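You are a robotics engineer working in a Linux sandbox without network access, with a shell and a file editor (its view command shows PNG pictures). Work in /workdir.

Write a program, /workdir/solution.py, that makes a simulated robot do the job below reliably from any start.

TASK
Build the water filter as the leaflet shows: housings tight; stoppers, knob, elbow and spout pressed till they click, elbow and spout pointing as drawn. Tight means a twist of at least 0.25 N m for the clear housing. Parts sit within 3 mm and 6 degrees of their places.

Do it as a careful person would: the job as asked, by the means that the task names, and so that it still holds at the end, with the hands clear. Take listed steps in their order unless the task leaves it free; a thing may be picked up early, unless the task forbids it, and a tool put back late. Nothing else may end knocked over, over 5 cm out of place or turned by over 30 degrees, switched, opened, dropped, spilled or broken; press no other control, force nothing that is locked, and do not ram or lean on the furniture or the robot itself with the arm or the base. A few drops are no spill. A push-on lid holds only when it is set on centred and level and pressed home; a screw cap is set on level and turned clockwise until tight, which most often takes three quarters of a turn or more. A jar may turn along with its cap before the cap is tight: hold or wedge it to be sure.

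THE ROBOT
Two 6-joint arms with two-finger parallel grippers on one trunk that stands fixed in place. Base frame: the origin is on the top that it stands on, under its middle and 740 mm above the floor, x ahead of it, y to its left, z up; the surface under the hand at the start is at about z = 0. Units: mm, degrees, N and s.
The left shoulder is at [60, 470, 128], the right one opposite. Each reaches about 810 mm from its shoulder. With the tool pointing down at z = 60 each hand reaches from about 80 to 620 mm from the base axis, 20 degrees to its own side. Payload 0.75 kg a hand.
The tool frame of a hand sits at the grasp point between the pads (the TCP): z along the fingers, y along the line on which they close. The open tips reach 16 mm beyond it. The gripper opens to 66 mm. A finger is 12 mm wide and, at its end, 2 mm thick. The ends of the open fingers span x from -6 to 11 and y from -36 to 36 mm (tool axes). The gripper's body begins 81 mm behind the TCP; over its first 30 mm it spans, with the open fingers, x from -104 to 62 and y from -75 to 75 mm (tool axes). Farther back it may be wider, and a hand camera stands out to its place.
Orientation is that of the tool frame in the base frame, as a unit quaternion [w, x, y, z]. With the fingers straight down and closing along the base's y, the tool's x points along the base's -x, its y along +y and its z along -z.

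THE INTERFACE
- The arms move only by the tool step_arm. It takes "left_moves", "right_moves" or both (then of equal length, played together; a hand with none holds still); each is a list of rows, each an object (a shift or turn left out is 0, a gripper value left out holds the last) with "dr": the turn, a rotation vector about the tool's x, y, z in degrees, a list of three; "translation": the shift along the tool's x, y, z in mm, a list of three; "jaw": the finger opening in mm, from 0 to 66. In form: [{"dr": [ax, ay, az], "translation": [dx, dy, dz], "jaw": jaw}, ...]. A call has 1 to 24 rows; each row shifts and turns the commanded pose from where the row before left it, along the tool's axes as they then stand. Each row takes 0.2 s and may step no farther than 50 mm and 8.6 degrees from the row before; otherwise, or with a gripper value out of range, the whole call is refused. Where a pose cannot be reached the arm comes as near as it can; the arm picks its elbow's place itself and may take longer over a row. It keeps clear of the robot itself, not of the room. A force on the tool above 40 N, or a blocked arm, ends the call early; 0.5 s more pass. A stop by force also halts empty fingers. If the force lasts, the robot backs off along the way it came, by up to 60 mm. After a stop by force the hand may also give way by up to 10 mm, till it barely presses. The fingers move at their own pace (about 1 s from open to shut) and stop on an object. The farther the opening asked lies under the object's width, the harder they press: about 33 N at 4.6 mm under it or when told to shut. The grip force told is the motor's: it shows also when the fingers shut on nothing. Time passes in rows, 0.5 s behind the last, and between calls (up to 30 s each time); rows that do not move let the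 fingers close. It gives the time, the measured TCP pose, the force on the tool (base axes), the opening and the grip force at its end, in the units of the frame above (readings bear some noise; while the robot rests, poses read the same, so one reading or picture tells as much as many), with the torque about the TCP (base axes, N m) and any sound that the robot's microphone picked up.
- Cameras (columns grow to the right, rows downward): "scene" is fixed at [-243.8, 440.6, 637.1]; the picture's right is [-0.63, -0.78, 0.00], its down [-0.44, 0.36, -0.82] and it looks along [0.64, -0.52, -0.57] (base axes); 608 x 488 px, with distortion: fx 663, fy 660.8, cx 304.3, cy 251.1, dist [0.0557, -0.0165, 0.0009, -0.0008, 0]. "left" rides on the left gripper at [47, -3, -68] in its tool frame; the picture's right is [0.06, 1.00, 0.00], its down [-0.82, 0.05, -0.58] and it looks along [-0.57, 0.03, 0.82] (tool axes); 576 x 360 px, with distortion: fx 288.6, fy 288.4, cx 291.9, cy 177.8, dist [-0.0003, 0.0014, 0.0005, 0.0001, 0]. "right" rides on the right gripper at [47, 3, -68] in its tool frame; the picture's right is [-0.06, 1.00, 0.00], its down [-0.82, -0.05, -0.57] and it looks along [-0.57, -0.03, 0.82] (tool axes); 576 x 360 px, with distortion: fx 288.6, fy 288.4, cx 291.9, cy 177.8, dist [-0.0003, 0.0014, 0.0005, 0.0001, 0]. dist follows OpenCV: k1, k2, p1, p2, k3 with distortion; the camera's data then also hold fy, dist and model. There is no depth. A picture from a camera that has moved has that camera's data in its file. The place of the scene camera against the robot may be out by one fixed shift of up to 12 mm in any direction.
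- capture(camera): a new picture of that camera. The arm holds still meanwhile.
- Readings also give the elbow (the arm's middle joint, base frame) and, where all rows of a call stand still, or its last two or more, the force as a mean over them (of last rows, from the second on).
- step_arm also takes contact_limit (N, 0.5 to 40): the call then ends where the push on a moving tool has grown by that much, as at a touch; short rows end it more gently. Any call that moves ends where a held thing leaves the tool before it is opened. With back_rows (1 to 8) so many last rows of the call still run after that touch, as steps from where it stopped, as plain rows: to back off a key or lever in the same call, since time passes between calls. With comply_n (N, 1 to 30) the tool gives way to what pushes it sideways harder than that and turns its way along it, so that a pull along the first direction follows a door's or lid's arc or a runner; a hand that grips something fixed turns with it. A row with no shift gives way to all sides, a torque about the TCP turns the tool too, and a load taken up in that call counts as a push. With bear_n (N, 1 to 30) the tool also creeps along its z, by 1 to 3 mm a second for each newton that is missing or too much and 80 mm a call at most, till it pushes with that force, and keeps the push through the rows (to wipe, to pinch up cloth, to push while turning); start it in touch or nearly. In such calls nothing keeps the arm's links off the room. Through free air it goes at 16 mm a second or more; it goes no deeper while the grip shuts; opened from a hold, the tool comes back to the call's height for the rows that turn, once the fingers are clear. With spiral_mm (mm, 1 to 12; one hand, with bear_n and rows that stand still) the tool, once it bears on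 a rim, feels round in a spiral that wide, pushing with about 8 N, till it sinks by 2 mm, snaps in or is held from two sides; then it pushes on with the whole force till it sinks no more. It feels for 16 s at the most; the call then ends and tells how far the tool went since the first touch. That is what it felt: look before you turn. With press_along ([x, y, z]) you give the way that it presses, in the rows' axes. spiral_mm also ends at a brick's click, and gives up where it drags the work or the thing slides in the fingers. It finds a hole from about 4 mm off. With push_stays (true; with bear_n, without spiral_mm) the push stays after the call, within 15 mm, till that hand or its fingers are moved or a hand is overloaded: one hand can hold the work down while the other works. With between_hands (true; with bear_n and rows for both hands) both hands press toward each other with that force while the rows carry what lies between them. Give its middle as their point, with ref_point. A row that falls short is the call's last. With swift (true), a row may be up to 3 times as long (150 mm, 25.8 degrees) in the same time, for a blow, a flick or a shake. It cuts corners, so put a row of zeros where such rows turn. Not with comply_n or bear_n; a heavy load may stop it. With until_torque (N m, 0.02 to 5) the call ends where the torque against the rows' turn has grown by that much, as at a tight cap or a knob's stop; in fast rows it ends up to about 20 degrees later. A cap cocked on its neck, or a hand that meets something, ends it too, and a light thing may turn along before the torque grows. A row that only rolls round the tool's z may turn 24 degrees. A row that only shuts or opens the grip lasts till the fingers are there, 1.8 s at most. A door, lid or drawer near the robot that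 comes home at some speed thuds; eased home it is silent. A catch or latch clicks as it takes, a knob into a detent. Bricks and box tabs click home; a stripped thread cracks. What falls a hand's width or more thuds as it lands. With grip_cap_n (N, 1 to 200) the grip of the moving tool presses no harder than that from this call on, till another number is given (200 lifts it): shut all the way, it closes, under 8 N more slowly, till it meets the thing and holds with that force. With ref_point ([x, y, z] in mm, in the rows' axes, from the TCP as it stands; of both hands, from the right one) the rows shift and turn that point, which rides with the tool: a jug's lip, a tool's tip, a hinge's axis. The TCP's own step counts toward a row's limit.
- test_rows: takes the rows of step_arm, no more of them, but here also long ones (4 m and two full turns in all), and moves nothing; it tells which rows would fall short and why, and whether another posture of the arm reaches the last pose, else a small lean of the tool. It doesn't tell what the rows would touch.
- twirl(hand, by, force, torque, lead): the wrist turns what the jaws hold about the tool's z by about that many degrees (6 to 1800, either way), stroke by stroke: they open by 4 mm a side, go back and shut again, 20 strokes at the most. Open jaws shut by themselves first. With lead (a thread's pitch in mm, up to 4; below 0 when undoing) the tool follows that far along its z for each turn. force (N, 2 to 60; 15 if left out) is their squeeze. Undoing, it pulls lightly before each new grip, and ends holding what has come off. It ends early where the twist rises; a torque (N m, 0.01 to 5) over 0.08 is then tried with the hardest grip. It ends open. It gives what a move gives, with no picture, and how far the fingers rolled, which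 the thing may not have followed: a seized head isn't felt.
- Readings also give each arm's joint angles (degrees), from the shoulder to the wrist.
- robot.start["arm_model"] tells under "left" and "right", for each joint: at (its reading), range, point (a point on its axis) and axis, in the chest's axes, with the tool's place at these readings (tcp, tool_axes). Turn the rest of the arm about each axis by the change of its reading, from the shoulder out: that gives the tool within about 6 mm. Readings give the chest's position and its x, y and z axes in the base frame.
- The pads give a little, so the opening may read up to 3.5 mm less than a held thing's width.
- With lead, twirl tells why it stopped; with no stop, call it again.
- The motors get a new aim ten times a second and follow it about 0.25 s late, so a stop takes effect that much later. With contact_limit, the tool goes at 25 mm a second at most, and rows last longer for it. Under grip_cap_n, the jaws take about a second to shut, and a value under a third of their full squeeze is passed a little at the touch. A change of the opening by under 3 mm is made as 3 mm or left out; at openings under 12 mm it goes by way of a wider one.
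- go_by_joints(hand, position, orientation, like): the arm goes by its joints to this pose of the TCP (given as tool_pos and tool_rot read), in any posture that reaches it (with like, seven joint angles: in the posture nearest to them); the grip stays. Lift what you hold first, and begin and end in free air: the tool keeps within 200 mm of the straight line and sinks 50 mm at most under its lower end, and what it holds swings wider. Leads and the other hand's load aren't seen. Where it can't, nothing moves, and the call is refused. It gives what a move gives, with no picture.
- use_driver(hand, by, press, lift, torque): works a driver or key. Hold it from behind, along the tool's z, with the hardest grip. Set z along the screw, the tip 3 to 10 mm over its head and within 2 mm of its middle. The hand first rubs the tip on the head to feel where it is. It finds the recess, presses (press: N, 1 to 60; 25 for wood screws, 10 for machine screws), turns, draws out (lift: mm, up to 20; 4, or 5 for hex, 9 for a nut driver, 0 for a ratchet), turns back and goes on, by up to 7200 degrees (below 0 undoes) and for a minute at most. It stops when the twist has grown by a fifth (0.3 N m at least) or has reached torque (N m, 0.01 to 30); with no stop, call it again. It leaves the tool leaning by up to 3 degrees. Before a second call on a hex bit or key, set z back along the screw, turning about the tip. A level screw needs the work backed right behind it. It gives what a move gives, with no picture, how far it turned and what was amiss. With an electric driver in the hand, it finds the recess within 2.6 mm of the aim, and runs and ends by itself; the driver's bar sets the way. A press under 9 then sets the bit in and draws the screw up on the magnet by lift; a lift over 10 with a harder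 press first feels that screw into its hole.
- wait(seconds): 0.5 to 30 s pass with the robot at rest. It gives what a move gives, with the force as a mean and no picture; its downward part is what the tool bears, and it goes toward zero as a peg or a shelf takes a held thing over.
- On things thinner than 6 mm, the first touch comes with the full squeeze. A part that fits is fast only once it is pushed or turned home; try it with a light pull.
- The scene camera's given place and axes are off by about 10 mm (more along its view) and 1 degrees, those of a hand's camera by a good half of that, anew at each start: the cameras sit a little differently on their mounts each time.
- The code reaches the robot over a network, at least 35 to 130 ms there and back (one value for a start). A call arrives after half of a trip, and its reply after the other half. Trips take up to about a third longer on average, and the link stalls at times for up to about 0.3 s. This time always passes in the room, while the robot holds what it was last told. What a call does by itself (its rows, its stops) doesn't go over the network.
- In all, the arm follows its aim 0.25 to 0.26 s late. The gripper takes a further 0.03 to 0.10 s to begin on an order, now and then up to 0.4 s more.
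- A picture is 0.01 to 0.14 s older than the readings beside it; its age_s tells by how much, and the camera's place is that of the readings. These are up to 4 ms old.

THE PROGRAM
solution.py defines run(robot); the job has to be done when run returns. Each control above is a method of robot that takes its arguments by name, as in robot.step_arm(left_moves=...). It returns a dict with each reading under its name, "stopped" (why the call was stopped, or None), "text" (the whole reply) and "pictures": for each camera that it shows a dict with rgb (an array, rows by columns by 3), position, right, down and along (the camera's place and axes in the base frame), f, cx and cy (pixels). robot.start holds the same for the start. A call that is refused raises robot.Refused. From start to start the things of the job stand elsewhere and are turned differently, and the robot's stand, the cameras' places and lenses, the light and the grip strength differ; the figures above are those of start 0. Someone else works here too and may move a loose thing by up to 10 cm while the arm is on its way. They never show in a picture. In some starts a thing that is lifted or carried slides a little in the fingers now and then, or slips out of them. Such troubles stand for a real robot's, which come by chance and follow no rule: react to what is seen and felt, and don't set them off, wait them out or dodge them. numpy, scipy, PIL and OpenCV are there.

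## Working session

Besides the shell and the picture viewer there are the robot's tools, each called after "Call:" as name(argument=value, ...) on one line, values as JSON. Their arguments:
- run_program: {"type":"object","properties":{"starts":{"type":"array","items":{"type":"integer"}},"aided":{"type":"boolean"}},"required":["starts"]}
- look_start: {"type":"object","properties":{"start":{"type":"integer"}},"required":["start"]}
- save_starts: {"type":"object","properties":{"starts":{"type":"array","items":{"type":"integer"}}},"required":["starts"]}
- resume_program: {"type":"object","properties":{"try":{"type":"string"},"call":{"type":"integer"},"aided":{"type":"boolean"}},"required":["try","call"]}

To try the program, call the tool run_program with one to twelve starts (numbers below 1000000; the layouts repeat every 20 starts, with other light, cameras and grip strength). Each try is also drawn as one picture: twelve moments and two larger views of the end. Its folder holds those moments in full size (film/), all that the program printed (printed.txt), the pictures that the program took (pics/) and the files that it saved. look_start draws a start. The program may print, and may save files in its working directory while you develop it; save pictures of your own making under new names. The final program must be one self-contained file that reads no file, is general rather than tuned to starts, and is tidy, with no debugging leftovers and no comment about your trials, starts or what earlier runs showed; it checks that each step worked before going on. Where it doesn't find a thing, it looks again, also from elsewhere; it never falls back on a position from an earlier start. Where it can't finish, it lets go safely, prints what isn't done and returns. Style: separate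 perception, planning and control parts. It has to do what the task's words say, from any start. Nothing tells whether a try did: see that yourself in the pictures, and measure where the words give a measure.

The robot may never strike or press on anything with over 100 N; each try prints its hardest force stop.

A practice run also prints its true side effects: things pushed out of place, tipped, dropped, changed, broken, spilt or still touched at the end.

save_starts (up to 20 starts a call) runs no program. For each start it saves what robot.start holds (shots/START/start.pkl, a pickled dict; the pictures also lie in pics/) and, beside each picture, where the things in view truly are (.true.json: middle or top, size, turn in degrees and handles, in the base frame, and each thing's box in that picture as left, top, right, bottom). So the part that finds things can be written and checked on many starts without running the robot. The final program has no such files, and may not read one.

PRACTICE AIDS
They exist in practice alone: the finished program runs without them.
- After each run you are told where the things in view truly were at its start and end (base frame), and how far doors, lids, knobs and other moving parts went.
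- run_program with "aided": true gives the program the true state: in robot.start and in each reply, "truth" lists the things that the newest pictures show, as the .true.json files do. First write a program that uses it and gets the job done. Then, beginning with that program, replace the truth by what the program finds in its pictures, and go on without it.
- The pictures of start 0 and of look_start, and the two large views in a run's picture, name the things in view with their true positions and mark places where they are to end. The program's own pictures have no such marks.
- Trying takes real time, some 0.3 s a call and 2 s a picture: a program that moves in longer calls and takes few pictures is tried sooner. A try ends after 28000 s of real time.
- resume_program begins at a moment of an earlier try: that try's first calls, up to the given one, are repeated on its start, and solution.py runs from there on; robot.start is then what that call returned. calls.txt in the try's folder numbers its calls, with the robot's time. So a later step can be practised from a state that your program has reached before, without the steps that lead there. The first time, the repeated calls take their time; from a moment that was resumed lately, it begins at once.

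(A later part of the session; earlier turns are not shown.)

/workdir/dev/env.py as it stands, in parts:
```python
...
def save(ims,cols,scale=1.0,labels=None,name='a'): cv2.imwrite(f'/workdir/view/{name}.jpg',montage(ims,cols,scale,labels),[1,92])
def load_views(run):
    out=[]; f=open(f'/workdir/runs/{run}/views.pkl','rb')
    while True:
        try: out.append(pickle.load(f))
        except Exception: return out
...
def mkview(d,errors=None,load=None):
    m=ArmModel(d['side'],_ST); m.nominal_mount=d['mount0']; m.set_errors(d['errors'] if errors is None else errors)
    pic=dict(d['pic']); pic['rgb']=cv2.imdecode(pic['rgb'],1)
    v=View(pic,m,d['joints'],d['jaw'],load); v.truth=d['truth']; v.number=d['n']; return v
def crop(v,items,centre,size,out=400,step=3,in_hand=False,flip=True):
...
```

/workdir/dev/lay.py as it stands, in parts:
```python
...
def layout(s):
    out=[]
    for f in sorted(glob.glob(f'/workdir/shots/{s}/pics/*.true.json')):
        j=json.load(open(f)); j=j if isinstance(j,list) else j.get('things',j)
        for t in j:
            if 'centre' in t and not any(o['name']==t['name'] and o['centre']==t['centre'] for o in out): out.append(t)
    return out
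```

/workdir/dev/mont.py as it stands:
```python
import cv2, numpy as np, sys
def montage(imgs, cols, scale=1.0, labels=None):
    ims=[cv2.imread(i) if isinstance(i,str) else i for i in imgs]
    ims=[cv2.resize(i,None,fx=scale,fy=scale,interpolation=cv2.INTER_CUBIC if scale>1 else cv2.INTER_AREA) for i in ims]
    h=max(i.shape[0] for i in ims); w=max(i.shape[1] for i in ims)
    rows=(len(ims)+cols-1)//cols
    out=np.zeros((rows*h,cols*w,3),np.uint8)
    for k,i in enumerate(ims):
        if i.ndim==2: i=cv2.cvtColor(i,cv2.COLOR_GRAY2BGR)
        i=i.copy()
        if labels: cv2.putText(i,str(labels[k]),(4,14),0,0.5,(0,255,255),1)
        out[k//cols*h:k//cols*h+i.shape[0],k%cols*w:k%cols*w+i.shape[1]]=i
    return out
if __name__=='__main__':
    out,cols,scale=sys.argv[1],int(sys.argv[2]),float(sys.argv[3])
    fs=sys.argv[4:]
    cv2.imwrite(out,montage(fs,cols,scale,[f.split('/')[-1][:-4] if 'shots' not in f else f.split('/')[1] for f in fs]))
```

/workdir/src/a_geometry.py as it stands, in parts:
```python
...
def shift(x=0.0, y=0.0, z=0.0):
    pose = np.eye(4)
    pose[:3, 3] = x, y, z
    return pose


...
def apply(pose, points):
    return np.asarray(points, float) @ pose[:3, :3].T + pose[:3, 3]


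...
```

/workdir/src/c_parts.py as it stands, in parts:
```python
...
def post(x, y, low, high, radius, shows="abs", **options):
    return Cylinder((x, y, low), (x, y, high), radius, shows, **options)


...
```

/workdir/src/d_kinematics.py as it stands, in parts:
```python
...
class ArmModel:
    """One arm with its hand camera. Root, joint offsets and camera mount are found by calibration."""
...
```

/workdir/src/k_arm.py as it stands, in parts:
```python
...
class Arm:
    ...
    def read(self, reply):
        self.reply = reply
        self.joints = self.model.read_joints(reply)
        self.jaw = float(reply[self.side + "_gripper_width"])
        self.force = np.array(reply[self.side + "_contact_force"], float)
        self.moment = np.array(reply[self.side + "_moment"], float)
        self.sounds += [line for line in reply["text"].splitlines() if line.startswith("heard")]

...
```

```bash
cd /workdir && for f in env rec x0 exp stub dry short show lay; do echo "### $f"; cat dev/$f.py; done
```

```text
### env
import glob, pickle, sys, json, time, os
os.environ['OPENBLAS_NUM_THREADS']='1'
sys.path.insert(0,'/workdir/dev')
for _f in sorted(glob.glob('/workdir/src/*.py')): exec(compile(open(_f).read(),_f,'exec'))
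from mont import montage
np.set_printoptions(precision=2, suppress=True, linewidth=200)
def draw(v,items,scale=1.5,step=4,in_hand=False,mask=False):
    im=np.clip(v.image[:,:,::-1],0,255).astype(np.uint8).copy()
    if mask: im[v.free==0,0]=160
    im=cv2.resize(im,None,fx=scale,fy=scale,interpolation=cv2.INTER_CUBIC)
    for it in items:
        for c in Fitter([v],it[0],in_hand=in_hand).contours(it[1],step):
            for u in c.pixels: cv2.circle(im,tuple(np.round(((u+.5)*scale-.5)*16).astype(int).tolist()),11,it[2] if len(it)>2 else (0,0,255),-1,cv2.LINE_AA,4)
    return im
def save(ims,cols,scale=1.0,labels=None,name='a'): cv2.imwrite(f'/workdir/view/{name}.jpg',montage(ims,cols,scale,labels),[1,92])
def load_views(run):
    out=[]; f=open(f'/workdir/runs/{run}/views.pkl','rb')
    while True:
        try: out.append(pickle.load(f))
        except Exception: return out
_ST=pickle.load(open('/workdir/shots/0/start.pkl','rb'))
def mkview(d,errors=None,load=None):
    m=ArmModel(d['side'],_ST); m.nominal_mount=d['mount0']; m.set_errors(d['errors'] if errors is None else errors)
    pic=dict(d['pic']); pic['rgb']=cv2.imdecode(pic['rgb'],1)
    v=View(pic,m,d['joints'],d['jaw'],load); v.truth=d['truth']; v.number=d['n']; return v
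def crop(v,items,centre,size,out=400,step=3,in_hand=False,flip=True):
    c=v.pixels(np.array([centre],float))[0]; d=apply(inverse(v.pose),centre)[2]; half=size/2*v.focal[0]/d; s=out/(2*half)
    sg=-1 if flip else 1
    M=np.array([[sg*s,0,out/2-sg*s*c[0]],[0,sg*s,out/2-sg*s*c[1]]])
    im=cv2.warpAffine(np.clip(v.image[:,:,::-1],0,255).astype(np.uint8),M,(out,out),flags=cv2.INTER_CUBIC)
    for it in items:
        for k in Fitter([v],it[0],in_hand=in_hand).contours(it[1],step):
            for u in k.pixels@M[:,:2].T+M[:,2]: cv2.circle(im,tuple(np.round(u*16).astype(int).tolist()),14,it[2] if len(it)>2 else (0,0,255),-1,cv2.LINE_AA,4)
    return im
def strength(v,solids,T,px=1.5,blockers=()):
    cs=Fitter([v],solids,blockers).contours(T,px)
    if not cs: return np.zeros(0)
    c=cs[0]; return length(sample(v.slope_x,c.pixels)*c.normals[:,:1]+sample(v.slope_y,c.pixels)*c.normals[:,1:])
def tune(par,build,vts,keys,span=1.5,N=9):
    for k in keys:
        ds=np.linspace(-span,span,N); sc=[]
        for d in ds:
            S=build({**par,k:par[k]+d}); sc.append(np.mean(np.sqrt(np.concatenate([strength(v,S,T) for v,T in vts]))))
        i=int(np.clip(np.argmax(sc),1,N-2)); l,m,r=sc[i-1:i+2]
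        par[k]=round(float(par[k]+ds[i]+np.clip(0.5*(l-r)/min(l-2*m+r,-1e-9),-1,1)*(ds[1]-ds[0])),2)
    return par
### rec


# ---- dev recorder ----
import pickle as _pickle, time as _time, traceback as _tb
np.set_printoptions(precision=2, suppress=True, linewidth=220)
_LOG = open('log.txt', 'w'); _VIEWS = open('views.pkl', 'wb'); _N = dict(calls=0, views=0); TRUTH = {}
def log(*a):
    print(f"[{_N['calls']}]", *a, file=_LOG); _LOG.flush()
class Rec:
    def __init__(s, robot): s._r = robot; s.start = robot.start; s.Refused = robot.Refused; s.truth = robot.start.get('truth')
    def __getattr__(s, name):
        def call(**kw):
            r = getattr(s._r, name)(**kw); _N['calls'] += 1
            s.truth = r.get('truth')
            if name == 'capture':
                s.pic = list(r['pictures'].values())[0]
                if 'heard' in r.get('text', ''): log('CAPTURE', r['text'][:300])
            else:
                extra = [l for l in r['text'].split('\n') if not l.startswith(('left_', 'right_', 'chest', 'time', 'left joints allow', 'right joints allow', 'truth'))]
                if extra or r['stopped']: log('  <<', name, {k: v for k, v in kw.items() if 'moves' not in k}, 'stopped:', r['stopped'], '|', ' | '.join(extra))
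            return r
        return call
_look = Arm.look
def _rec_look(self, *a, tag='', **k):
    v = _look(self, *a, **k); v.number = _N['views']; _N['views'] += 1
    pic = dict(self.robot.pic); pic['rgb'] = cv2.imencode('.png', np.asarray(pic['rgb']))[1]
    _pickle.dump(dict(n=v.number, call=_N['calls'], tag=tag, side=self.side, pic=pic, joints=v.joints, jaw=v.jaw, errors=self.model.errors.copy(), mount0=self.model.nominal_mount, truth=self.robot.truth, load=getattr(self, 'load_tag', None)), _VIEWS); _VIEWS.flush()
    return v
Arm.look = _rec_look
def truth(robot, name, near=None):
    c = [t for t in robot.truth if name in t['name']]
    if near is not None: c.sort(key=lambda t: length(np.array(t['centre'][:len(near)]) - near))
    return c[0] if c else None
def tstr(robot, name, near=None):
    t = truth(robot, name, near) if robot.truth else None
    return t and f"{t['name']} {t['centre']} yaw {t['yaw']} tilt {t['tilt']}"
### x0
DOWN = turn(y=180)
class Th: pass
def az(arm, p): return heading(np.array(p) - arm.model.root[:3, 3])
def aimat(arm, t, dist, yaw=0, tilt=0, roll=0, spin=0):
    R = turn(z=az(arm, t) + yaw) @ turn(y=-tilt) @ turn(x=roll) @ DOWN @ turn(z=spin)
    return shift(*(np.array(t) - apply(R, np.array([47, 0, -68]) + dist * np.array([-0.33, 0, 0.944])))) @ R
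def goj(arm, pose):
    q = arm.model.joints_for(pose); assert np.isfinite(q).all() and q[4] < 124 and abs(q[5])<173, q
    return arm.follow([q])
def calibrate(robot, arms):
    C = Calibration([a.model for a in arms]); t = truth(robot, 'filter'); b = Th(); b.pose = shift(*t['centre'][:2]) @ turn(z=t['yaw'])
    C.add_thing(b, np.diag([.3, .3, .1, .02, .02, .3]) ** 2)
    goj(arms[1], shift(300, -400, 250) @ DOWN)
    for arm in arms:
        c = b.pose[:3, 3] + [0, 0, 35]
        for k, a in enumerate([(290, 0, 15), (260, 0, 30, 0, 50), (240, 0, 12, 15, -60), (220, 0, 10, -15, 90), (210, 0, 5, 0, 0), (210, 0, 30, 10, -30)]):
            goj(arm, aimat(arm, c, *a)); v = arm.look(tag='cal')
            if k < 3:
                f = FingerFitter(v).fit(v.tool, C.doubt(v, None)); C.add_sighting(v, None, f); C.solve(); v.refresh()
            f = Fitter([v], BASE_SOLIDS).fit(b.pose, C.doubt(v, b) * 1.5)
            log('cal', round(f.score, 2), f.count, to_vector(inverse(b.pose) @ f.pose))
            if f.score > .55: C.add_sighting(v, b, f); C.solve()
        log(arm.side, np.round(arm.model.errors, 3).tolist())
        arm.glide(shift(z=90) @ arm.tool, 40)
        goj(arm, shift(300, arm.model.root[1, 3] * .8, 250) @ DOWN)
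    _pickle.dump(([(a.model.errors, a.model.nominal_mount) for a in arms], b.pose), open('cal.pkl', 'wb'))
    return b
STIFF = np.array([60, 350, 250, 20, 55, 12.]) / 57.3
_STATE = open('state.pkl', 'wb')
def resume11(robot):
    st = _pickle.load(open('/workdir/shots/11/start.pkl', 'rb')); now = robot.start
    robot = Rec(robot); robot.start = st; arms = [Arm(robot, s) for s in ('left', 'right')]
    E, TH = _pickle.load(open('/workdir/dev/geo11.pkl', 'rb'))
    for a in arms: a.model.set_errors(E[a.side]); a.read(now); a._forget_command()
    return robot, arms, TH[0][1]
def st(arm, tag, ref, hold=np.eye(4)):
    log(tag, 'miss', to_vector(inverse(ref) @ arm.tool @ hold), 'dq', arm.aim - arm.joints, 'f', arm.force, arm.reply[arm.side + '_moment'], 'jaw', arm.jaw, arm.reply[arm.side + '_gripper_force'])
    _pickle.dump((tag, arm.side, arm.aim, arm.joints, arm.force, arm.reply[arm.side + '_moment']), _STATE); _STATE.flush()
def grasp(z, yaw, tilt=0, depth=8, x=0, y=0):
    """tool pose in part frame: pad point (2.5,0,depth) at (x,y,z)"""
    return shift(x, y, z) @ turn(z=yaw) @ turn(y=-tilt) @ DOWN @ shift(-2.5, 0, -depth)
def inhand(arm, kind, hold, tag='held'):
    arm.load = None; arm.load_tag = (kind, hold); v = arm.look(tag=tag)
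    f = Fitter([v], SOLIDS[kind], in_hand=True).fit(v.tool @ hold, spread_about(v.tool @ shift(2.5, 0, 8), v.tool @ hold, [2, .3, 5, .5, 4, .5]))
    log('inhand', v.number, round(f.score, 2), f.count, to_vector(inverse(v.tool @ hold) @ f.pose), 'pred', (v.tool @ hold)[:3, 3])
    return inverse(v.tool) @ f.pose
def pick(arm, kind, name, P, G, opening, force, high=260, lift=40):
    T = P @ G; arm.set_jaw(opening)
    if arm.tool[2, 3] < high - 10: arm.glide(shift(z=high - arm.tool[2, 3]) @ arm.tool, 35)
    goj(arm, shift(z=high - T[2, 3]) @ T); arm.glide(shift(z=25) @ T, 30); arm.settle(shift(z=22) @ T); arm.glide(T, 8); arm.settle(T); st(arm, 'at ' + name, T)
    arm.set_jaw(0, force); st(arm, 'shut', T); hold = inverse(arm.tool) @ P; hold[1, 3] += inverse(G)[1, 3] - hold[1, 3]
    arm.glide(shift(z=lift) @ T, 8); st(arm, 'lifted', T); hold = inhand(arm, kind, hold); log(tstr(arm.robot, name, arm.tool[:3, 3]))
    arm.glide(shift(z=high - T[2, 3]) @ T, 30)
    return hold
def lower(arm, hold, S, zs, high=260):
    T = S @ inverse(hold); goj(arm, shift(z=high - T[2, 3]) @ T); arm.glide(shift(z=zs[0] + 6) @ T, 25); arm.settle(shift(z=zs[0]) @ T, hold[:3, 3]); st(arm, 'over', S, hold)
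    for z in zs[1:]: arm.glide(shift(z=z) @ T, 8, learn=0.3 * (arm.force[2] < 6)); st(arm, f'down {z}', S, hold)
def push(arm, hold, S, forces):
    for F in forces:
        z = max((inverse(S) @ arm.tool @ hold)[2, 3], -3); arm.bear(shift(z=z) @ S @ inverse(hold), np.array([0, 0, -F]), hold[:3, 3]); st(arm, f'push {F}', S, hold)
    arm.bear(arm.tool, np.zeros(3)); st(arm, 'eased', S, hold)
def release(arm, name, S, opening, up=50):
    arm.set_jaw(opening); arm.glide(shift(z=up) @ arm.tool, 10); arm.load_tag = None; arm.look(tag='placed'); log('PLACED', tstr(arm.robot, name, S[:2, 3]), 'seat', S[:3, 3])
### exp
def run(robot):
    robot, (L, R), B = resume11(robot); F = (3, 6, 9, 12, 15, 18, 21, 24, 27, 30)
    hold = pick(R, 'spout', 'spout', shift(359.6, -441, 7.7) @ turn(z=90) @ turn(y=3.6), grasp(34, -90, 45, depth=6), 40, 200, high=190)
    S = B @ shift(*OUTLET, 33.5) @ turn(z=180); lower(R, hold, S, (25, 21, 17, 13, 9, 5, 2), 190); push(R, hold, S, F); inhand(R, 'spout', hold); R.set_jaw(40); R.glide(R.tool @ shift(z=-90)); release(R, "spout", S, 40, 20)
    hold = pick(R, 'knob', 'knob', shift(297.9, -312, 4), grasp(11, 30, depth=8), 50, 200, high=160)
    S = B @ shift(*VALVE, 36.5) @ turn(z=10); lower(R, hold, S, (18, 15, 12, 9, 6, 3), 160); push(R, hold, S, F); inhand(R, 'knob', hold); release(R, 'knob', S, 50)
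    hold = pick(R, 'catcher', 'catcher', shift(262.8, -390.4, 4) @ turn(z=90), grasp(16, 0, depth=9), 66, 200, high=120)
    S = B @ shift(*FRAME, 32); lower(R, hold, S, (14, 11, 8, 5, 2, 0), 120); push(R, hold, S, (3, 6)); inhand(R, 'catcher', hold); release(R, 'catcher', S, 56)
    P = from_axes([-.99, -.09, -.08], [.08, .01, -1], [.09, -1, 0], [359, -225.5, 13.8])
    hold = pick(R, 'elbow', 'elbow', P, grasp(26, 90, 55, depth=10, x=8.5), 50, 200, high=130)
    S = shift(342.9, -279.6, 5) @ turn(z=-50); lower(R, hold, S, (20, 17, 14, 11, 8, 5, 2), 130); push(R, hold, S, (3, 6)); inhand(R, 'elbow', hold); release(R, 'elbow', S, 50, 30)
    v = R.look(); f = Fitter([v], SOLIDS['elbow']).fit(S, np.diag([1, 1, 1, 2, 2, 5.]) ** 2); log(f.score, to_vector(inverse(S) @ f.pose))
    hold = pick(R, 'elbow', 'elbow', f.pose, grasp(26, 180, depth=6), 40, 200, high=130)
    S = B @ shift(*INLET, 31.5) @ turn(z=180); lower(R, hold, S, (20, 17, 14, 11, 8, 5, 2), 130); push(R, hold, S, F); inhand(R, 'elbow', hold); release(R, 'elbow', S, 40)
    R.glide(shift(z=120) @ R.tool, 40); goj(R, shift(300, -380, 250) @ DOWN)
    hold = pick(L, 'ring', 'ring', shift(266, 206, 11), grasp(2.5, -20, depth=12), 66, 16, high=130)
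    S = B @ shift(*NECKS[0], DECK) @ turn(z=-26 - 35); lower(L, hold, S, (24, 19, 14, 9, 4, 1), 130); release(L, 'ring', S, 64, 120); goj(L, shift(300, 380, 250) @ DOWN)
    G = grasp(130, 25, depth=9); hold = pick(R, 'housing', 'housing', shift(446.3, -265.8, 4), G, 60, 200, high=230)
    S = B @ shift(*NECKS[0], 37) @ turn(z=174); lower(R, hold, S, (35, 28, 21, 17, 14, 11, 9), 230); push(R, hold, S, (3,)); inhand(R, 'housing', hold)
    for stroke in range(5):
        a = 0
        while a < 300 and R.moment[2] < .5:
            a += 3 if R.moment[2] > .14 else 10 if stroke > 2 else 50
            z = (inverse(S) @ R.tool @ hold)[2, 3]; Sa = S @ turn(z=-a)
            R.bear(shift(z=z) @ Sa @ inverse(hold), np.array([0, 0, -2.]), hold[:3, 3]); st(R, f'turn {a}', Sa, hold)
        done = R.moment[2] >= .5; R.bear(R.tool, np.zeros(3)); inhand(R, 'housing', hold); log(tstr(robot, 'housing', S[:2, 3])); R.set_jaw(56)
        if done: break
        T = shift(z=z) @ S @ G; goj(R, T); R.settle(T); R.set_jaw(0); hold = inverse(R.tool) @ shift(z=z) @ S
    release(R, 'housing', S, 60)
### stub
import glob as _glob, os as _os
_os.environ['OPENBLAS_NUM_THREADS'] = '1'
for _f in sorted(_glob.glob('/workdir/src/*.py')) + ['/workdir/dev/rec.py', '/workdir/dev/x0.py', '/workdir/dev/exp.py']:
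    exec(compile(open(_f).read(), _f, 'exec'))
### dry
# kinematic dry run of dev/exp.py
import os,pickle,sys; os.makedirs('/tmp/dry',exist_ok=True); os.chdir('/tmp/dry')
exec(open('/workdir/dev/stub.py').read())
class Dry:
    class Refused(Exception): pass
    def __init__(s,n):
        s.start=pickle.load(open(f'/workdir/shots/{n}/start.pkl','rb')); s.r=dict(s.start,stopped=None,text='',truth=[]); s.m={k:ArmModel(k,s.start) for k in('left','right')}; s.T={k:s.m[k].read_tool(s.start) for k in s.m}
    def step_arm(s,**kw):
        for k,m in s.m.items():
            for row in kw.get(k+'_moves',[]):
                s.T[k]=s.T[k]@from_vector(np.r_[row.get('translation',[0,0,0]),row.get('dr',[0,0,0])]); s.r[k+'_gripper_width']=row.get('jaw',s.r[k+'_gripper_width'])
                q=m.joints_for(s.T[k]); assert (q>m.limits[:,0]).all() and (q<m.limits[:,1]).all(),(q,m.limits)
            q=m.joints_for(s.T[k])*m.signs; s.r[k+'_joint angles']=np.insert(q,2,0); s.r[k+'_tool_pos']=s.T[k][:3,3]; s.r[k+'_tool_rot']=np.roll(Rotation.from_matrix(s.T[k][:3,:3]).as_quat(),1)
        return dict(s.r)
    def capture(s,camera): return dict(pictures={camera:s.start['pictures'][camera]},truth=[])
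    def twirl(s,**k): return dict(s.r)
    wait=twirl
run(Dry(int(sys.argv[1]))); print('ok',_N)
### short
import sys,re
for l in sys.stdin:
    if 'nodq' in sys.argv: l=re.sub(r' dq \[[^\]]*\]','',l)
    if 'nom' in sys.argv: l=re.sub(r'\] \[[^\]]*\] jaw','] jaw',l)
    l=re.sub(r'-?\d+\.\d\d+',lambda m:('%.1f'%float(m.group())).replace('-0.0','0').replace('.0',''),l) if 'fine' not in sys.argv else l
    print(re.sub(r' +',' ',l).replace('[ ','[').replace(' ]',']').rstrip()[:260])
### show
exec(open('/workdir/dev/env.py').read())
D=load_views(sys.argv[1]); ns=[int(a) for a in sys.argv[4:]] or range(len(D)); ims=[]
for n in ns:
    d=D[n]; v=mkview(d); ims.append(draw(v,[(SOLIDS[d['load'][0]],v.tool@d['load'][1])] if d['load'] else [],float(sys.argv[3]),5,True))
save(ims,int(sys.argv[2]),1,[f"{n} {D[n]['tag']}" for n in ns])
### lay
import glob,json
def layout(s):
    out=[]
    for f in sorted(glob.glob(f'/workdir/shots/{s}/pics/*.true.json')):
        j=json.load(open(f)); j=j if isinstance(j,list) else j.get('things',j)
        for t in j:
            if 'centre' in t and not any(o['name']==t['name'] and o['centre']==t['centre'] for o in out): out.append(t)
    return out
```

View /workdir/start0/pics/000_scene.png

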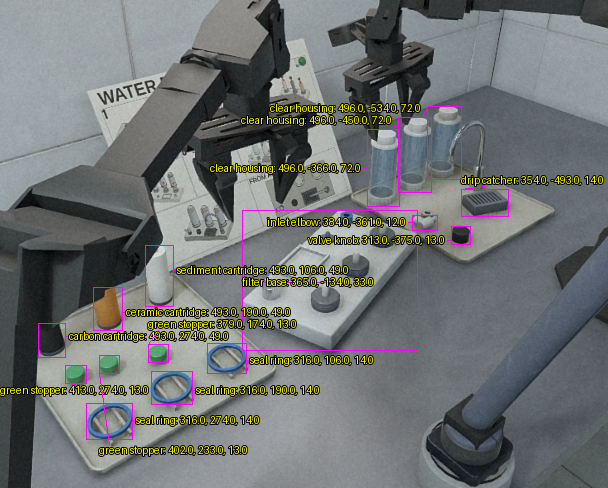

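```bash
cd /workdir && python3 - <<'E'
import sys; sys.path.insert(0,'dev')
from lay import layout
L=layout(0); print(L[0]); print([t for t in L if 'elbow' in t['name']]); print(sorted({t['name'] for s in range(20) for t in layout(s)}))
for s in range(20):
    L=layout(s)
    def g(n,k=3): return ' '.join(f"({t['centre'][0]:.0f},{t['centre'][1]:.0f}"+(f",{t['centre'][2]:.0f} y{t['yaw']:.0f} t{t.get('tilt',0):.0f})" if k==3 else ')') for t in L if n in t['name'])
    print(s,'B',g('filter'),'E',g('elbow'),'K',g('knob',2),'C',g('catcher',2),'S',g('spout'), 'sed',g('sedim',2))
E
ls runs/009_start11 runs/016_start11; cat runs/016_start11/log.txt | cut -c1-200 | tail -5
```

```text
{'name': 'filter base', 'centre': [365.0, -134.0, 33.0], 'size': [300.0, 150.0, 66.0], 'yaw': 110.0, 'tilt': 0, 'foot_top_z': [0.0, 66.0], 'box': [-3, -5, 241, 176]}
[{'name': 'inlet elbow', 'centre': [384.0, -361.0, 12.0], 'size': [35.0, 18.0, 37.0], 'yaw': 178.0, 'tilt': 90, 'foot_top_z': [2.0, 23.0]}]
['carbon cartridge', 'ceramic cartridge', 'clear housing', 'drip catcher', 'filter base', 'green stopper', 'inlet elbow', 'seal ring', 'sediment cartridge', 'spout', 'valve knob']
0 B (365,-134,33 y110 t0) E (384,-361,12 y178 t90) K (313,-375) C (354,-493) S  sed (493,106)
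1 B (269,-112,33 y153 t0) E (379,-332,14 y-55 t90) K (294,-376) C (258,-471) S  sed (435,106)
2 B (378,-105,33 y3 t0) E (423,-283,14 y-17 t96) K (313,-325) C (309,-410) S  sed (488,172)
3 B (353,-4,33 y169 t0) E (415,-293,12 y-52 t90) K (352,-278) C (323,-356) S  sed (485,222)
4 B (279,-127,33 y-116 t0) E (369,-401,12 y-49 t90) K (294,-397) C (287,-487) S  sed (443,106)
5 B (309,-67,33 y5 t0) E (393,-322,24 y-90 t0) K (347,-333) C (313,-455) S  sed (493,156)
6 B (282,-28,33 y7 t0) E (327,-292,12 y-113 t90) K (298,-249) C (285,-413) S  sed (443,206)
7 B (285,-87,33 y-147 t0) E (350,-310,12 y99 t90) K (263,-325) C (273,-395) S  sed (436,156)
8 B (320,-92,33 y96 t0) E (419,-305,12 y77 t90) K (374,-305) C (321,-421) S  sed (493,156)
9 B (326,-167,33 y-157 t0) E (317,-423,12 y150 t90) K (412,-365) C (306,-509) S  sed (493,106)
10 B (345,-45,33 y150 t0) E (434,-281,12 y6 t90) K (368,-386) C (329,-247) S  sed (484,233)
11 B (293,7,33 y26 t0) E (353,-245,12 y6 t90) K (298,-312) C (263,-390) S  sed (443,206)
12 B (294,-50,33 y171 t0) E (366,-329,12 y77 t90) K (255,-384) C (294,-450) S  sed (441,149)
13 B (355,-145,33 y173 t0) E (353,-369,12 y39 t90) K (416,-315) C (313,-440) S  sed (485,161)
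14 B (344,-196,33 y90 t0) E (301,-400,12 y70 t90) K (336,-456) C (330,-562) S  sed (493,56)
15 B (288,-87,33 y-176 t0) E (301,-314,12 y126 t90) K (372,-288) C (257,-443) S  sed (443,156)
16 B (322,-82,33 y156 t0) E (380,-318,12 y-179 t90) K (305,-304) C (313,-440) S  sed (485,158)
17 B (272,-12,33 y0 t0) E (386,-246,12 y-120 t90) K  C (292,-350) S (360,-394,80 y-90 t4) sed (433,196)
18 B (368,-138,33 y-78 t0) E (315,-507,12 y-64 t90) K (296,-379) C (263,-490) S  sed (433,145)
19 B (297,-82,33 y-165 t0) E (398,-341,12 y-93 t90) K (297,-339) C (257,-451) S  sed (443,106)
runs/009_start11:
cal.pkl
calls.txt
film
film.png
log.txt
pics
printed.txt
solution.py
views.pkl

runs/016_start11:
calls.txt
film
film.png
log.txt
pics
printed.txt
solution.py
state.pkl
views.pkl
[8] lifted miss [-26.02  -2.07 -26.48  -0.06   0.32  -0.87] dq [ 0.14  0.13  0.14  1.09  0.36 -0.26] f [-1.5 -0.5 -0.2] [0.11, -0.08, 0.21] jaw 0.0 25.1
[9] inhand 0 0.13 109 [-0.03  1.17  0.66  0.74 -0.07  0.15] pred [ 289.59 -448.84  -49.97]
[9] None
[10]   << step_arm {} stopped: None | stops so far: 4, the hardest at 49 N
[11]   << step_arm {} stopped: None | stops so far: 4, the hardest at 49 N
```

```bash
cd /workdir && python3 - <<'E'
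exec(open('dev/env.py').read())
D=load_views('009_start11'); print([(d['n'],d['tag'],d['side'][0]) for d in D])
ims=[cv2.imdecode(D[n]['pic']['rgb'],1)[::-1,::-1,::-1].copy() for n in (0,12,13,14,24,25,26,27,30)]
save(ims,3,0.9,[str(n) for n in (0,12,13,14,24,25,26,27,30)])
E
```

```text
[(0, 'cal', 'l'), (1, 'cal', 'l'), (2, 'cal', 'l'), (3, 'cal', 'l'), (4, 'cal', 'l'), (5, 'cal', 'l'), (6, 'cal', 'r'), (7, 'cal', 'r'), (8, 'cal', 'r'), (9, 'cal', 'r'), (10, 'cal', 'r'), (11, 'cal', 'r'), (12, 'tray', 'l'), (13, 'tray', 'l'), (14, 'ring', 'l'), (15, 'ring', 'l'), (16, 'stopper', 'l'), (17, 'stopper', 'l'), (18, 'cart', 'l'), (19, 'cart', 'l'), (20, 'tray', 'r'), (21, 'tray', 'r'), (22, 'hous', 'r'), (23, 'hous', 'r'), (24, 'hous', 'r'), (25, 'spout', 'r'), (26, 'spout', 'r'), (27, 'spout', 'r'), (28, 'spout', 'r'), (29, 'spout', 'r'), (30, 'x', 'r'), (31, 'elbow', 'r'), (32, 'elbow', 'r'), (33, 'elbow', 'r'), (34, 'elbow', 'r'), (35, 'knob', 'r'), (36, 'knob', 'r'), (37, 'catcher', 'r'), (38, 'catcher', 'r')]
```

View /workdir/view/a.jpg

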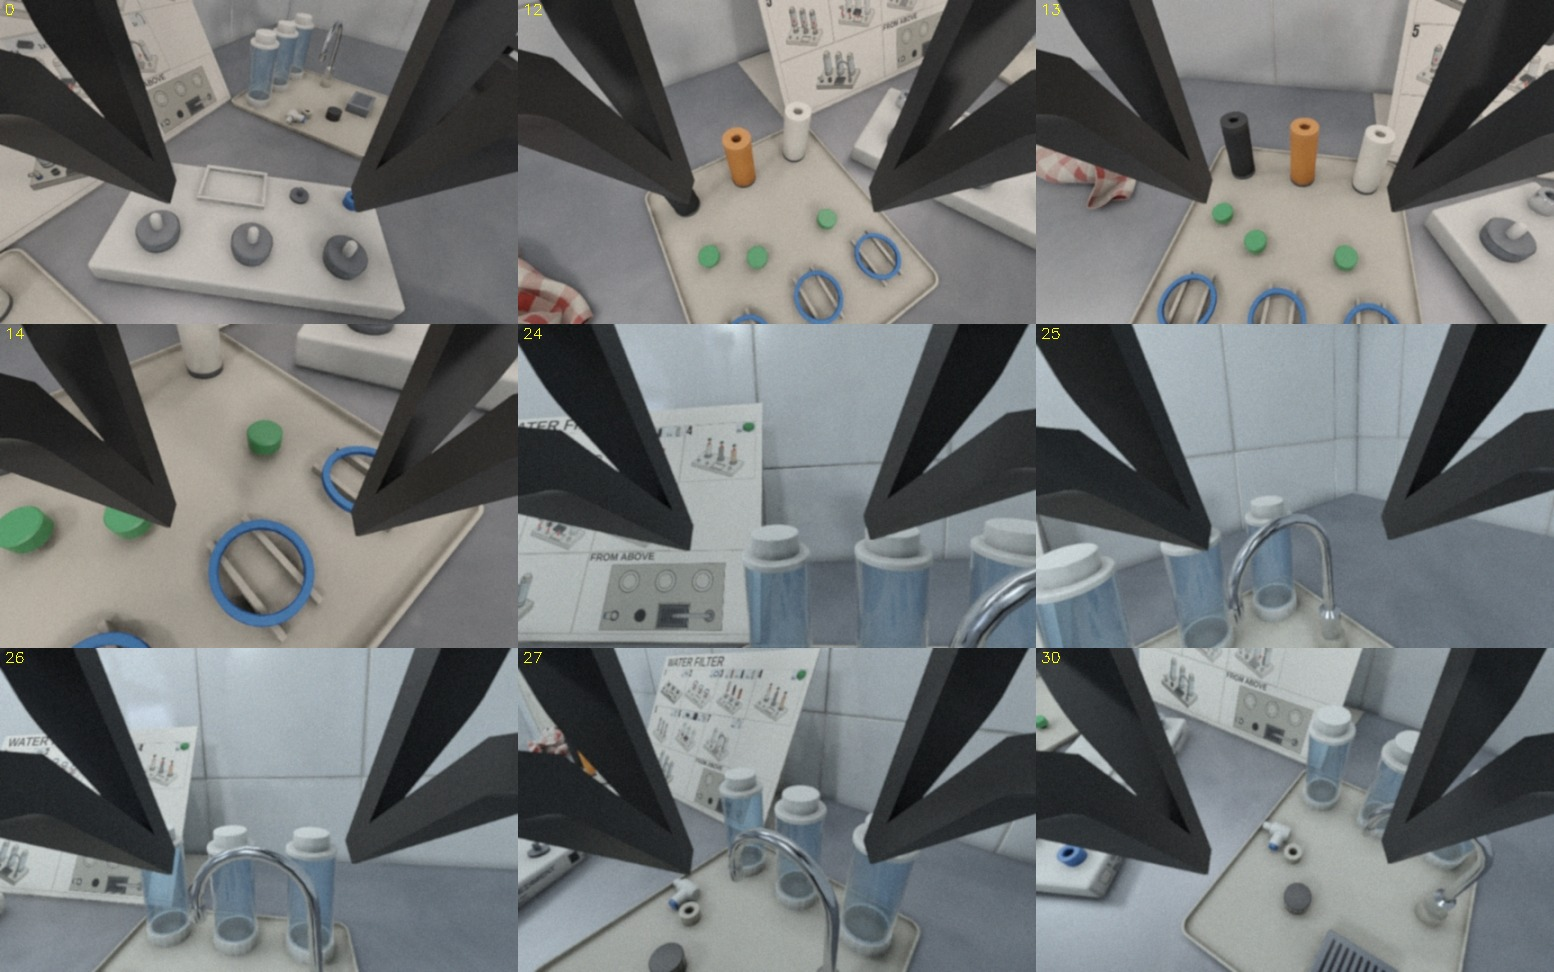

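```bash
cd /workdir && cat > /tmp/t.py <<'E'
exec(open('dev/env.py').read())
D=load_views('009_start11'); E,TH=pickle.load(open('dev/geo11.pkl','rb'))
print([(t[0],t[1][:3,3].round(1).tolist()) for t in TH]); print(ArmModel('left',_ST).limits.T)
V={n:mkview(D[n],E[D[n]['side']]) for n in range(39)}
def walls(x,y,hx,hy,t,low,high,shows='t'):
    return [Box((x-hx,y+s*hy-t/2,low),(x+hx,y+s*hy+t/2,high),shows) for s in(-1,1)]+[Box((x+s*hx-t/2,y-hy,low),(x+s*hx+t/2,y+hy,high),shows) for s in(-1,1)]
TR=walls(0,0,138.5,128.5,3,0,11.5)
LT=TR+[Box((-114,y+d-2,4),(-50,y+d+2,11),'t') for y in(-84,0,84) for d in(-12,12)]
RT=TR+[post(-5,70,4,18,11,'absB',bore=5),post(12,-91,4,22,12,'absB',bore=6.6)]
FR=walls(30,-44,38.2,26.2,3.5,32,38)
ims=[crop(V[14],[(LT,shift(348,290))],(250,200,10),130,500,9),crop(V[15],[(LT,shift(348,290))],(266,290,10),130,500,9),crop(V[31],[(RT,shift(348,-350))],(345,-255,10),110,500,9),crop(V[33],[(RT,shift(348,-350))],(345,-255,10),110,500,9),crop(V[4],[(FR,TH[0][1])],apply(TH[0][1],(30,-44,35)),120,500,9),crop(V[11],[(FR,TH[0][1])],apply(TH[0][1],(30,-44,35)),120,500,9)]
save(ims,3)
E
python3 /tmp/t.py
```

```text
[('base', [292.8, 6.3, 0.1]), ('ring', [265.8, 206.0, 10.7]), ('ring', [266.0, 290.3, 10.7]), ('ring', [266.0, 374.5, 10.9]), ('cartridge', [443.3, 205.8, 4.1]), ('cartridge', [443.1, 290.3, 4.0]), ('cartridge', [442.9, 374.1, 4.0]), ('stopper', [363.0, 374.1, 4.0]), ('stopper', [333.9, 327.3, 4.0]), ('stopper', [331.0, 231.0, 3.9]), ('housing', [446.5, -265.6, 4.0]), ('housing', [446.2, -350.1, 4.0]), ('housing', [445.9, -434.6, 4.0]), ('knob', [297.8, -312.1, 4.0]), ('catcher', [262.8, -390.4, 3.9])]
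[[-175. -104.    2. -175. -105. -175.]
 [ 175.   70.  178.  175.  126.  175.]]
```

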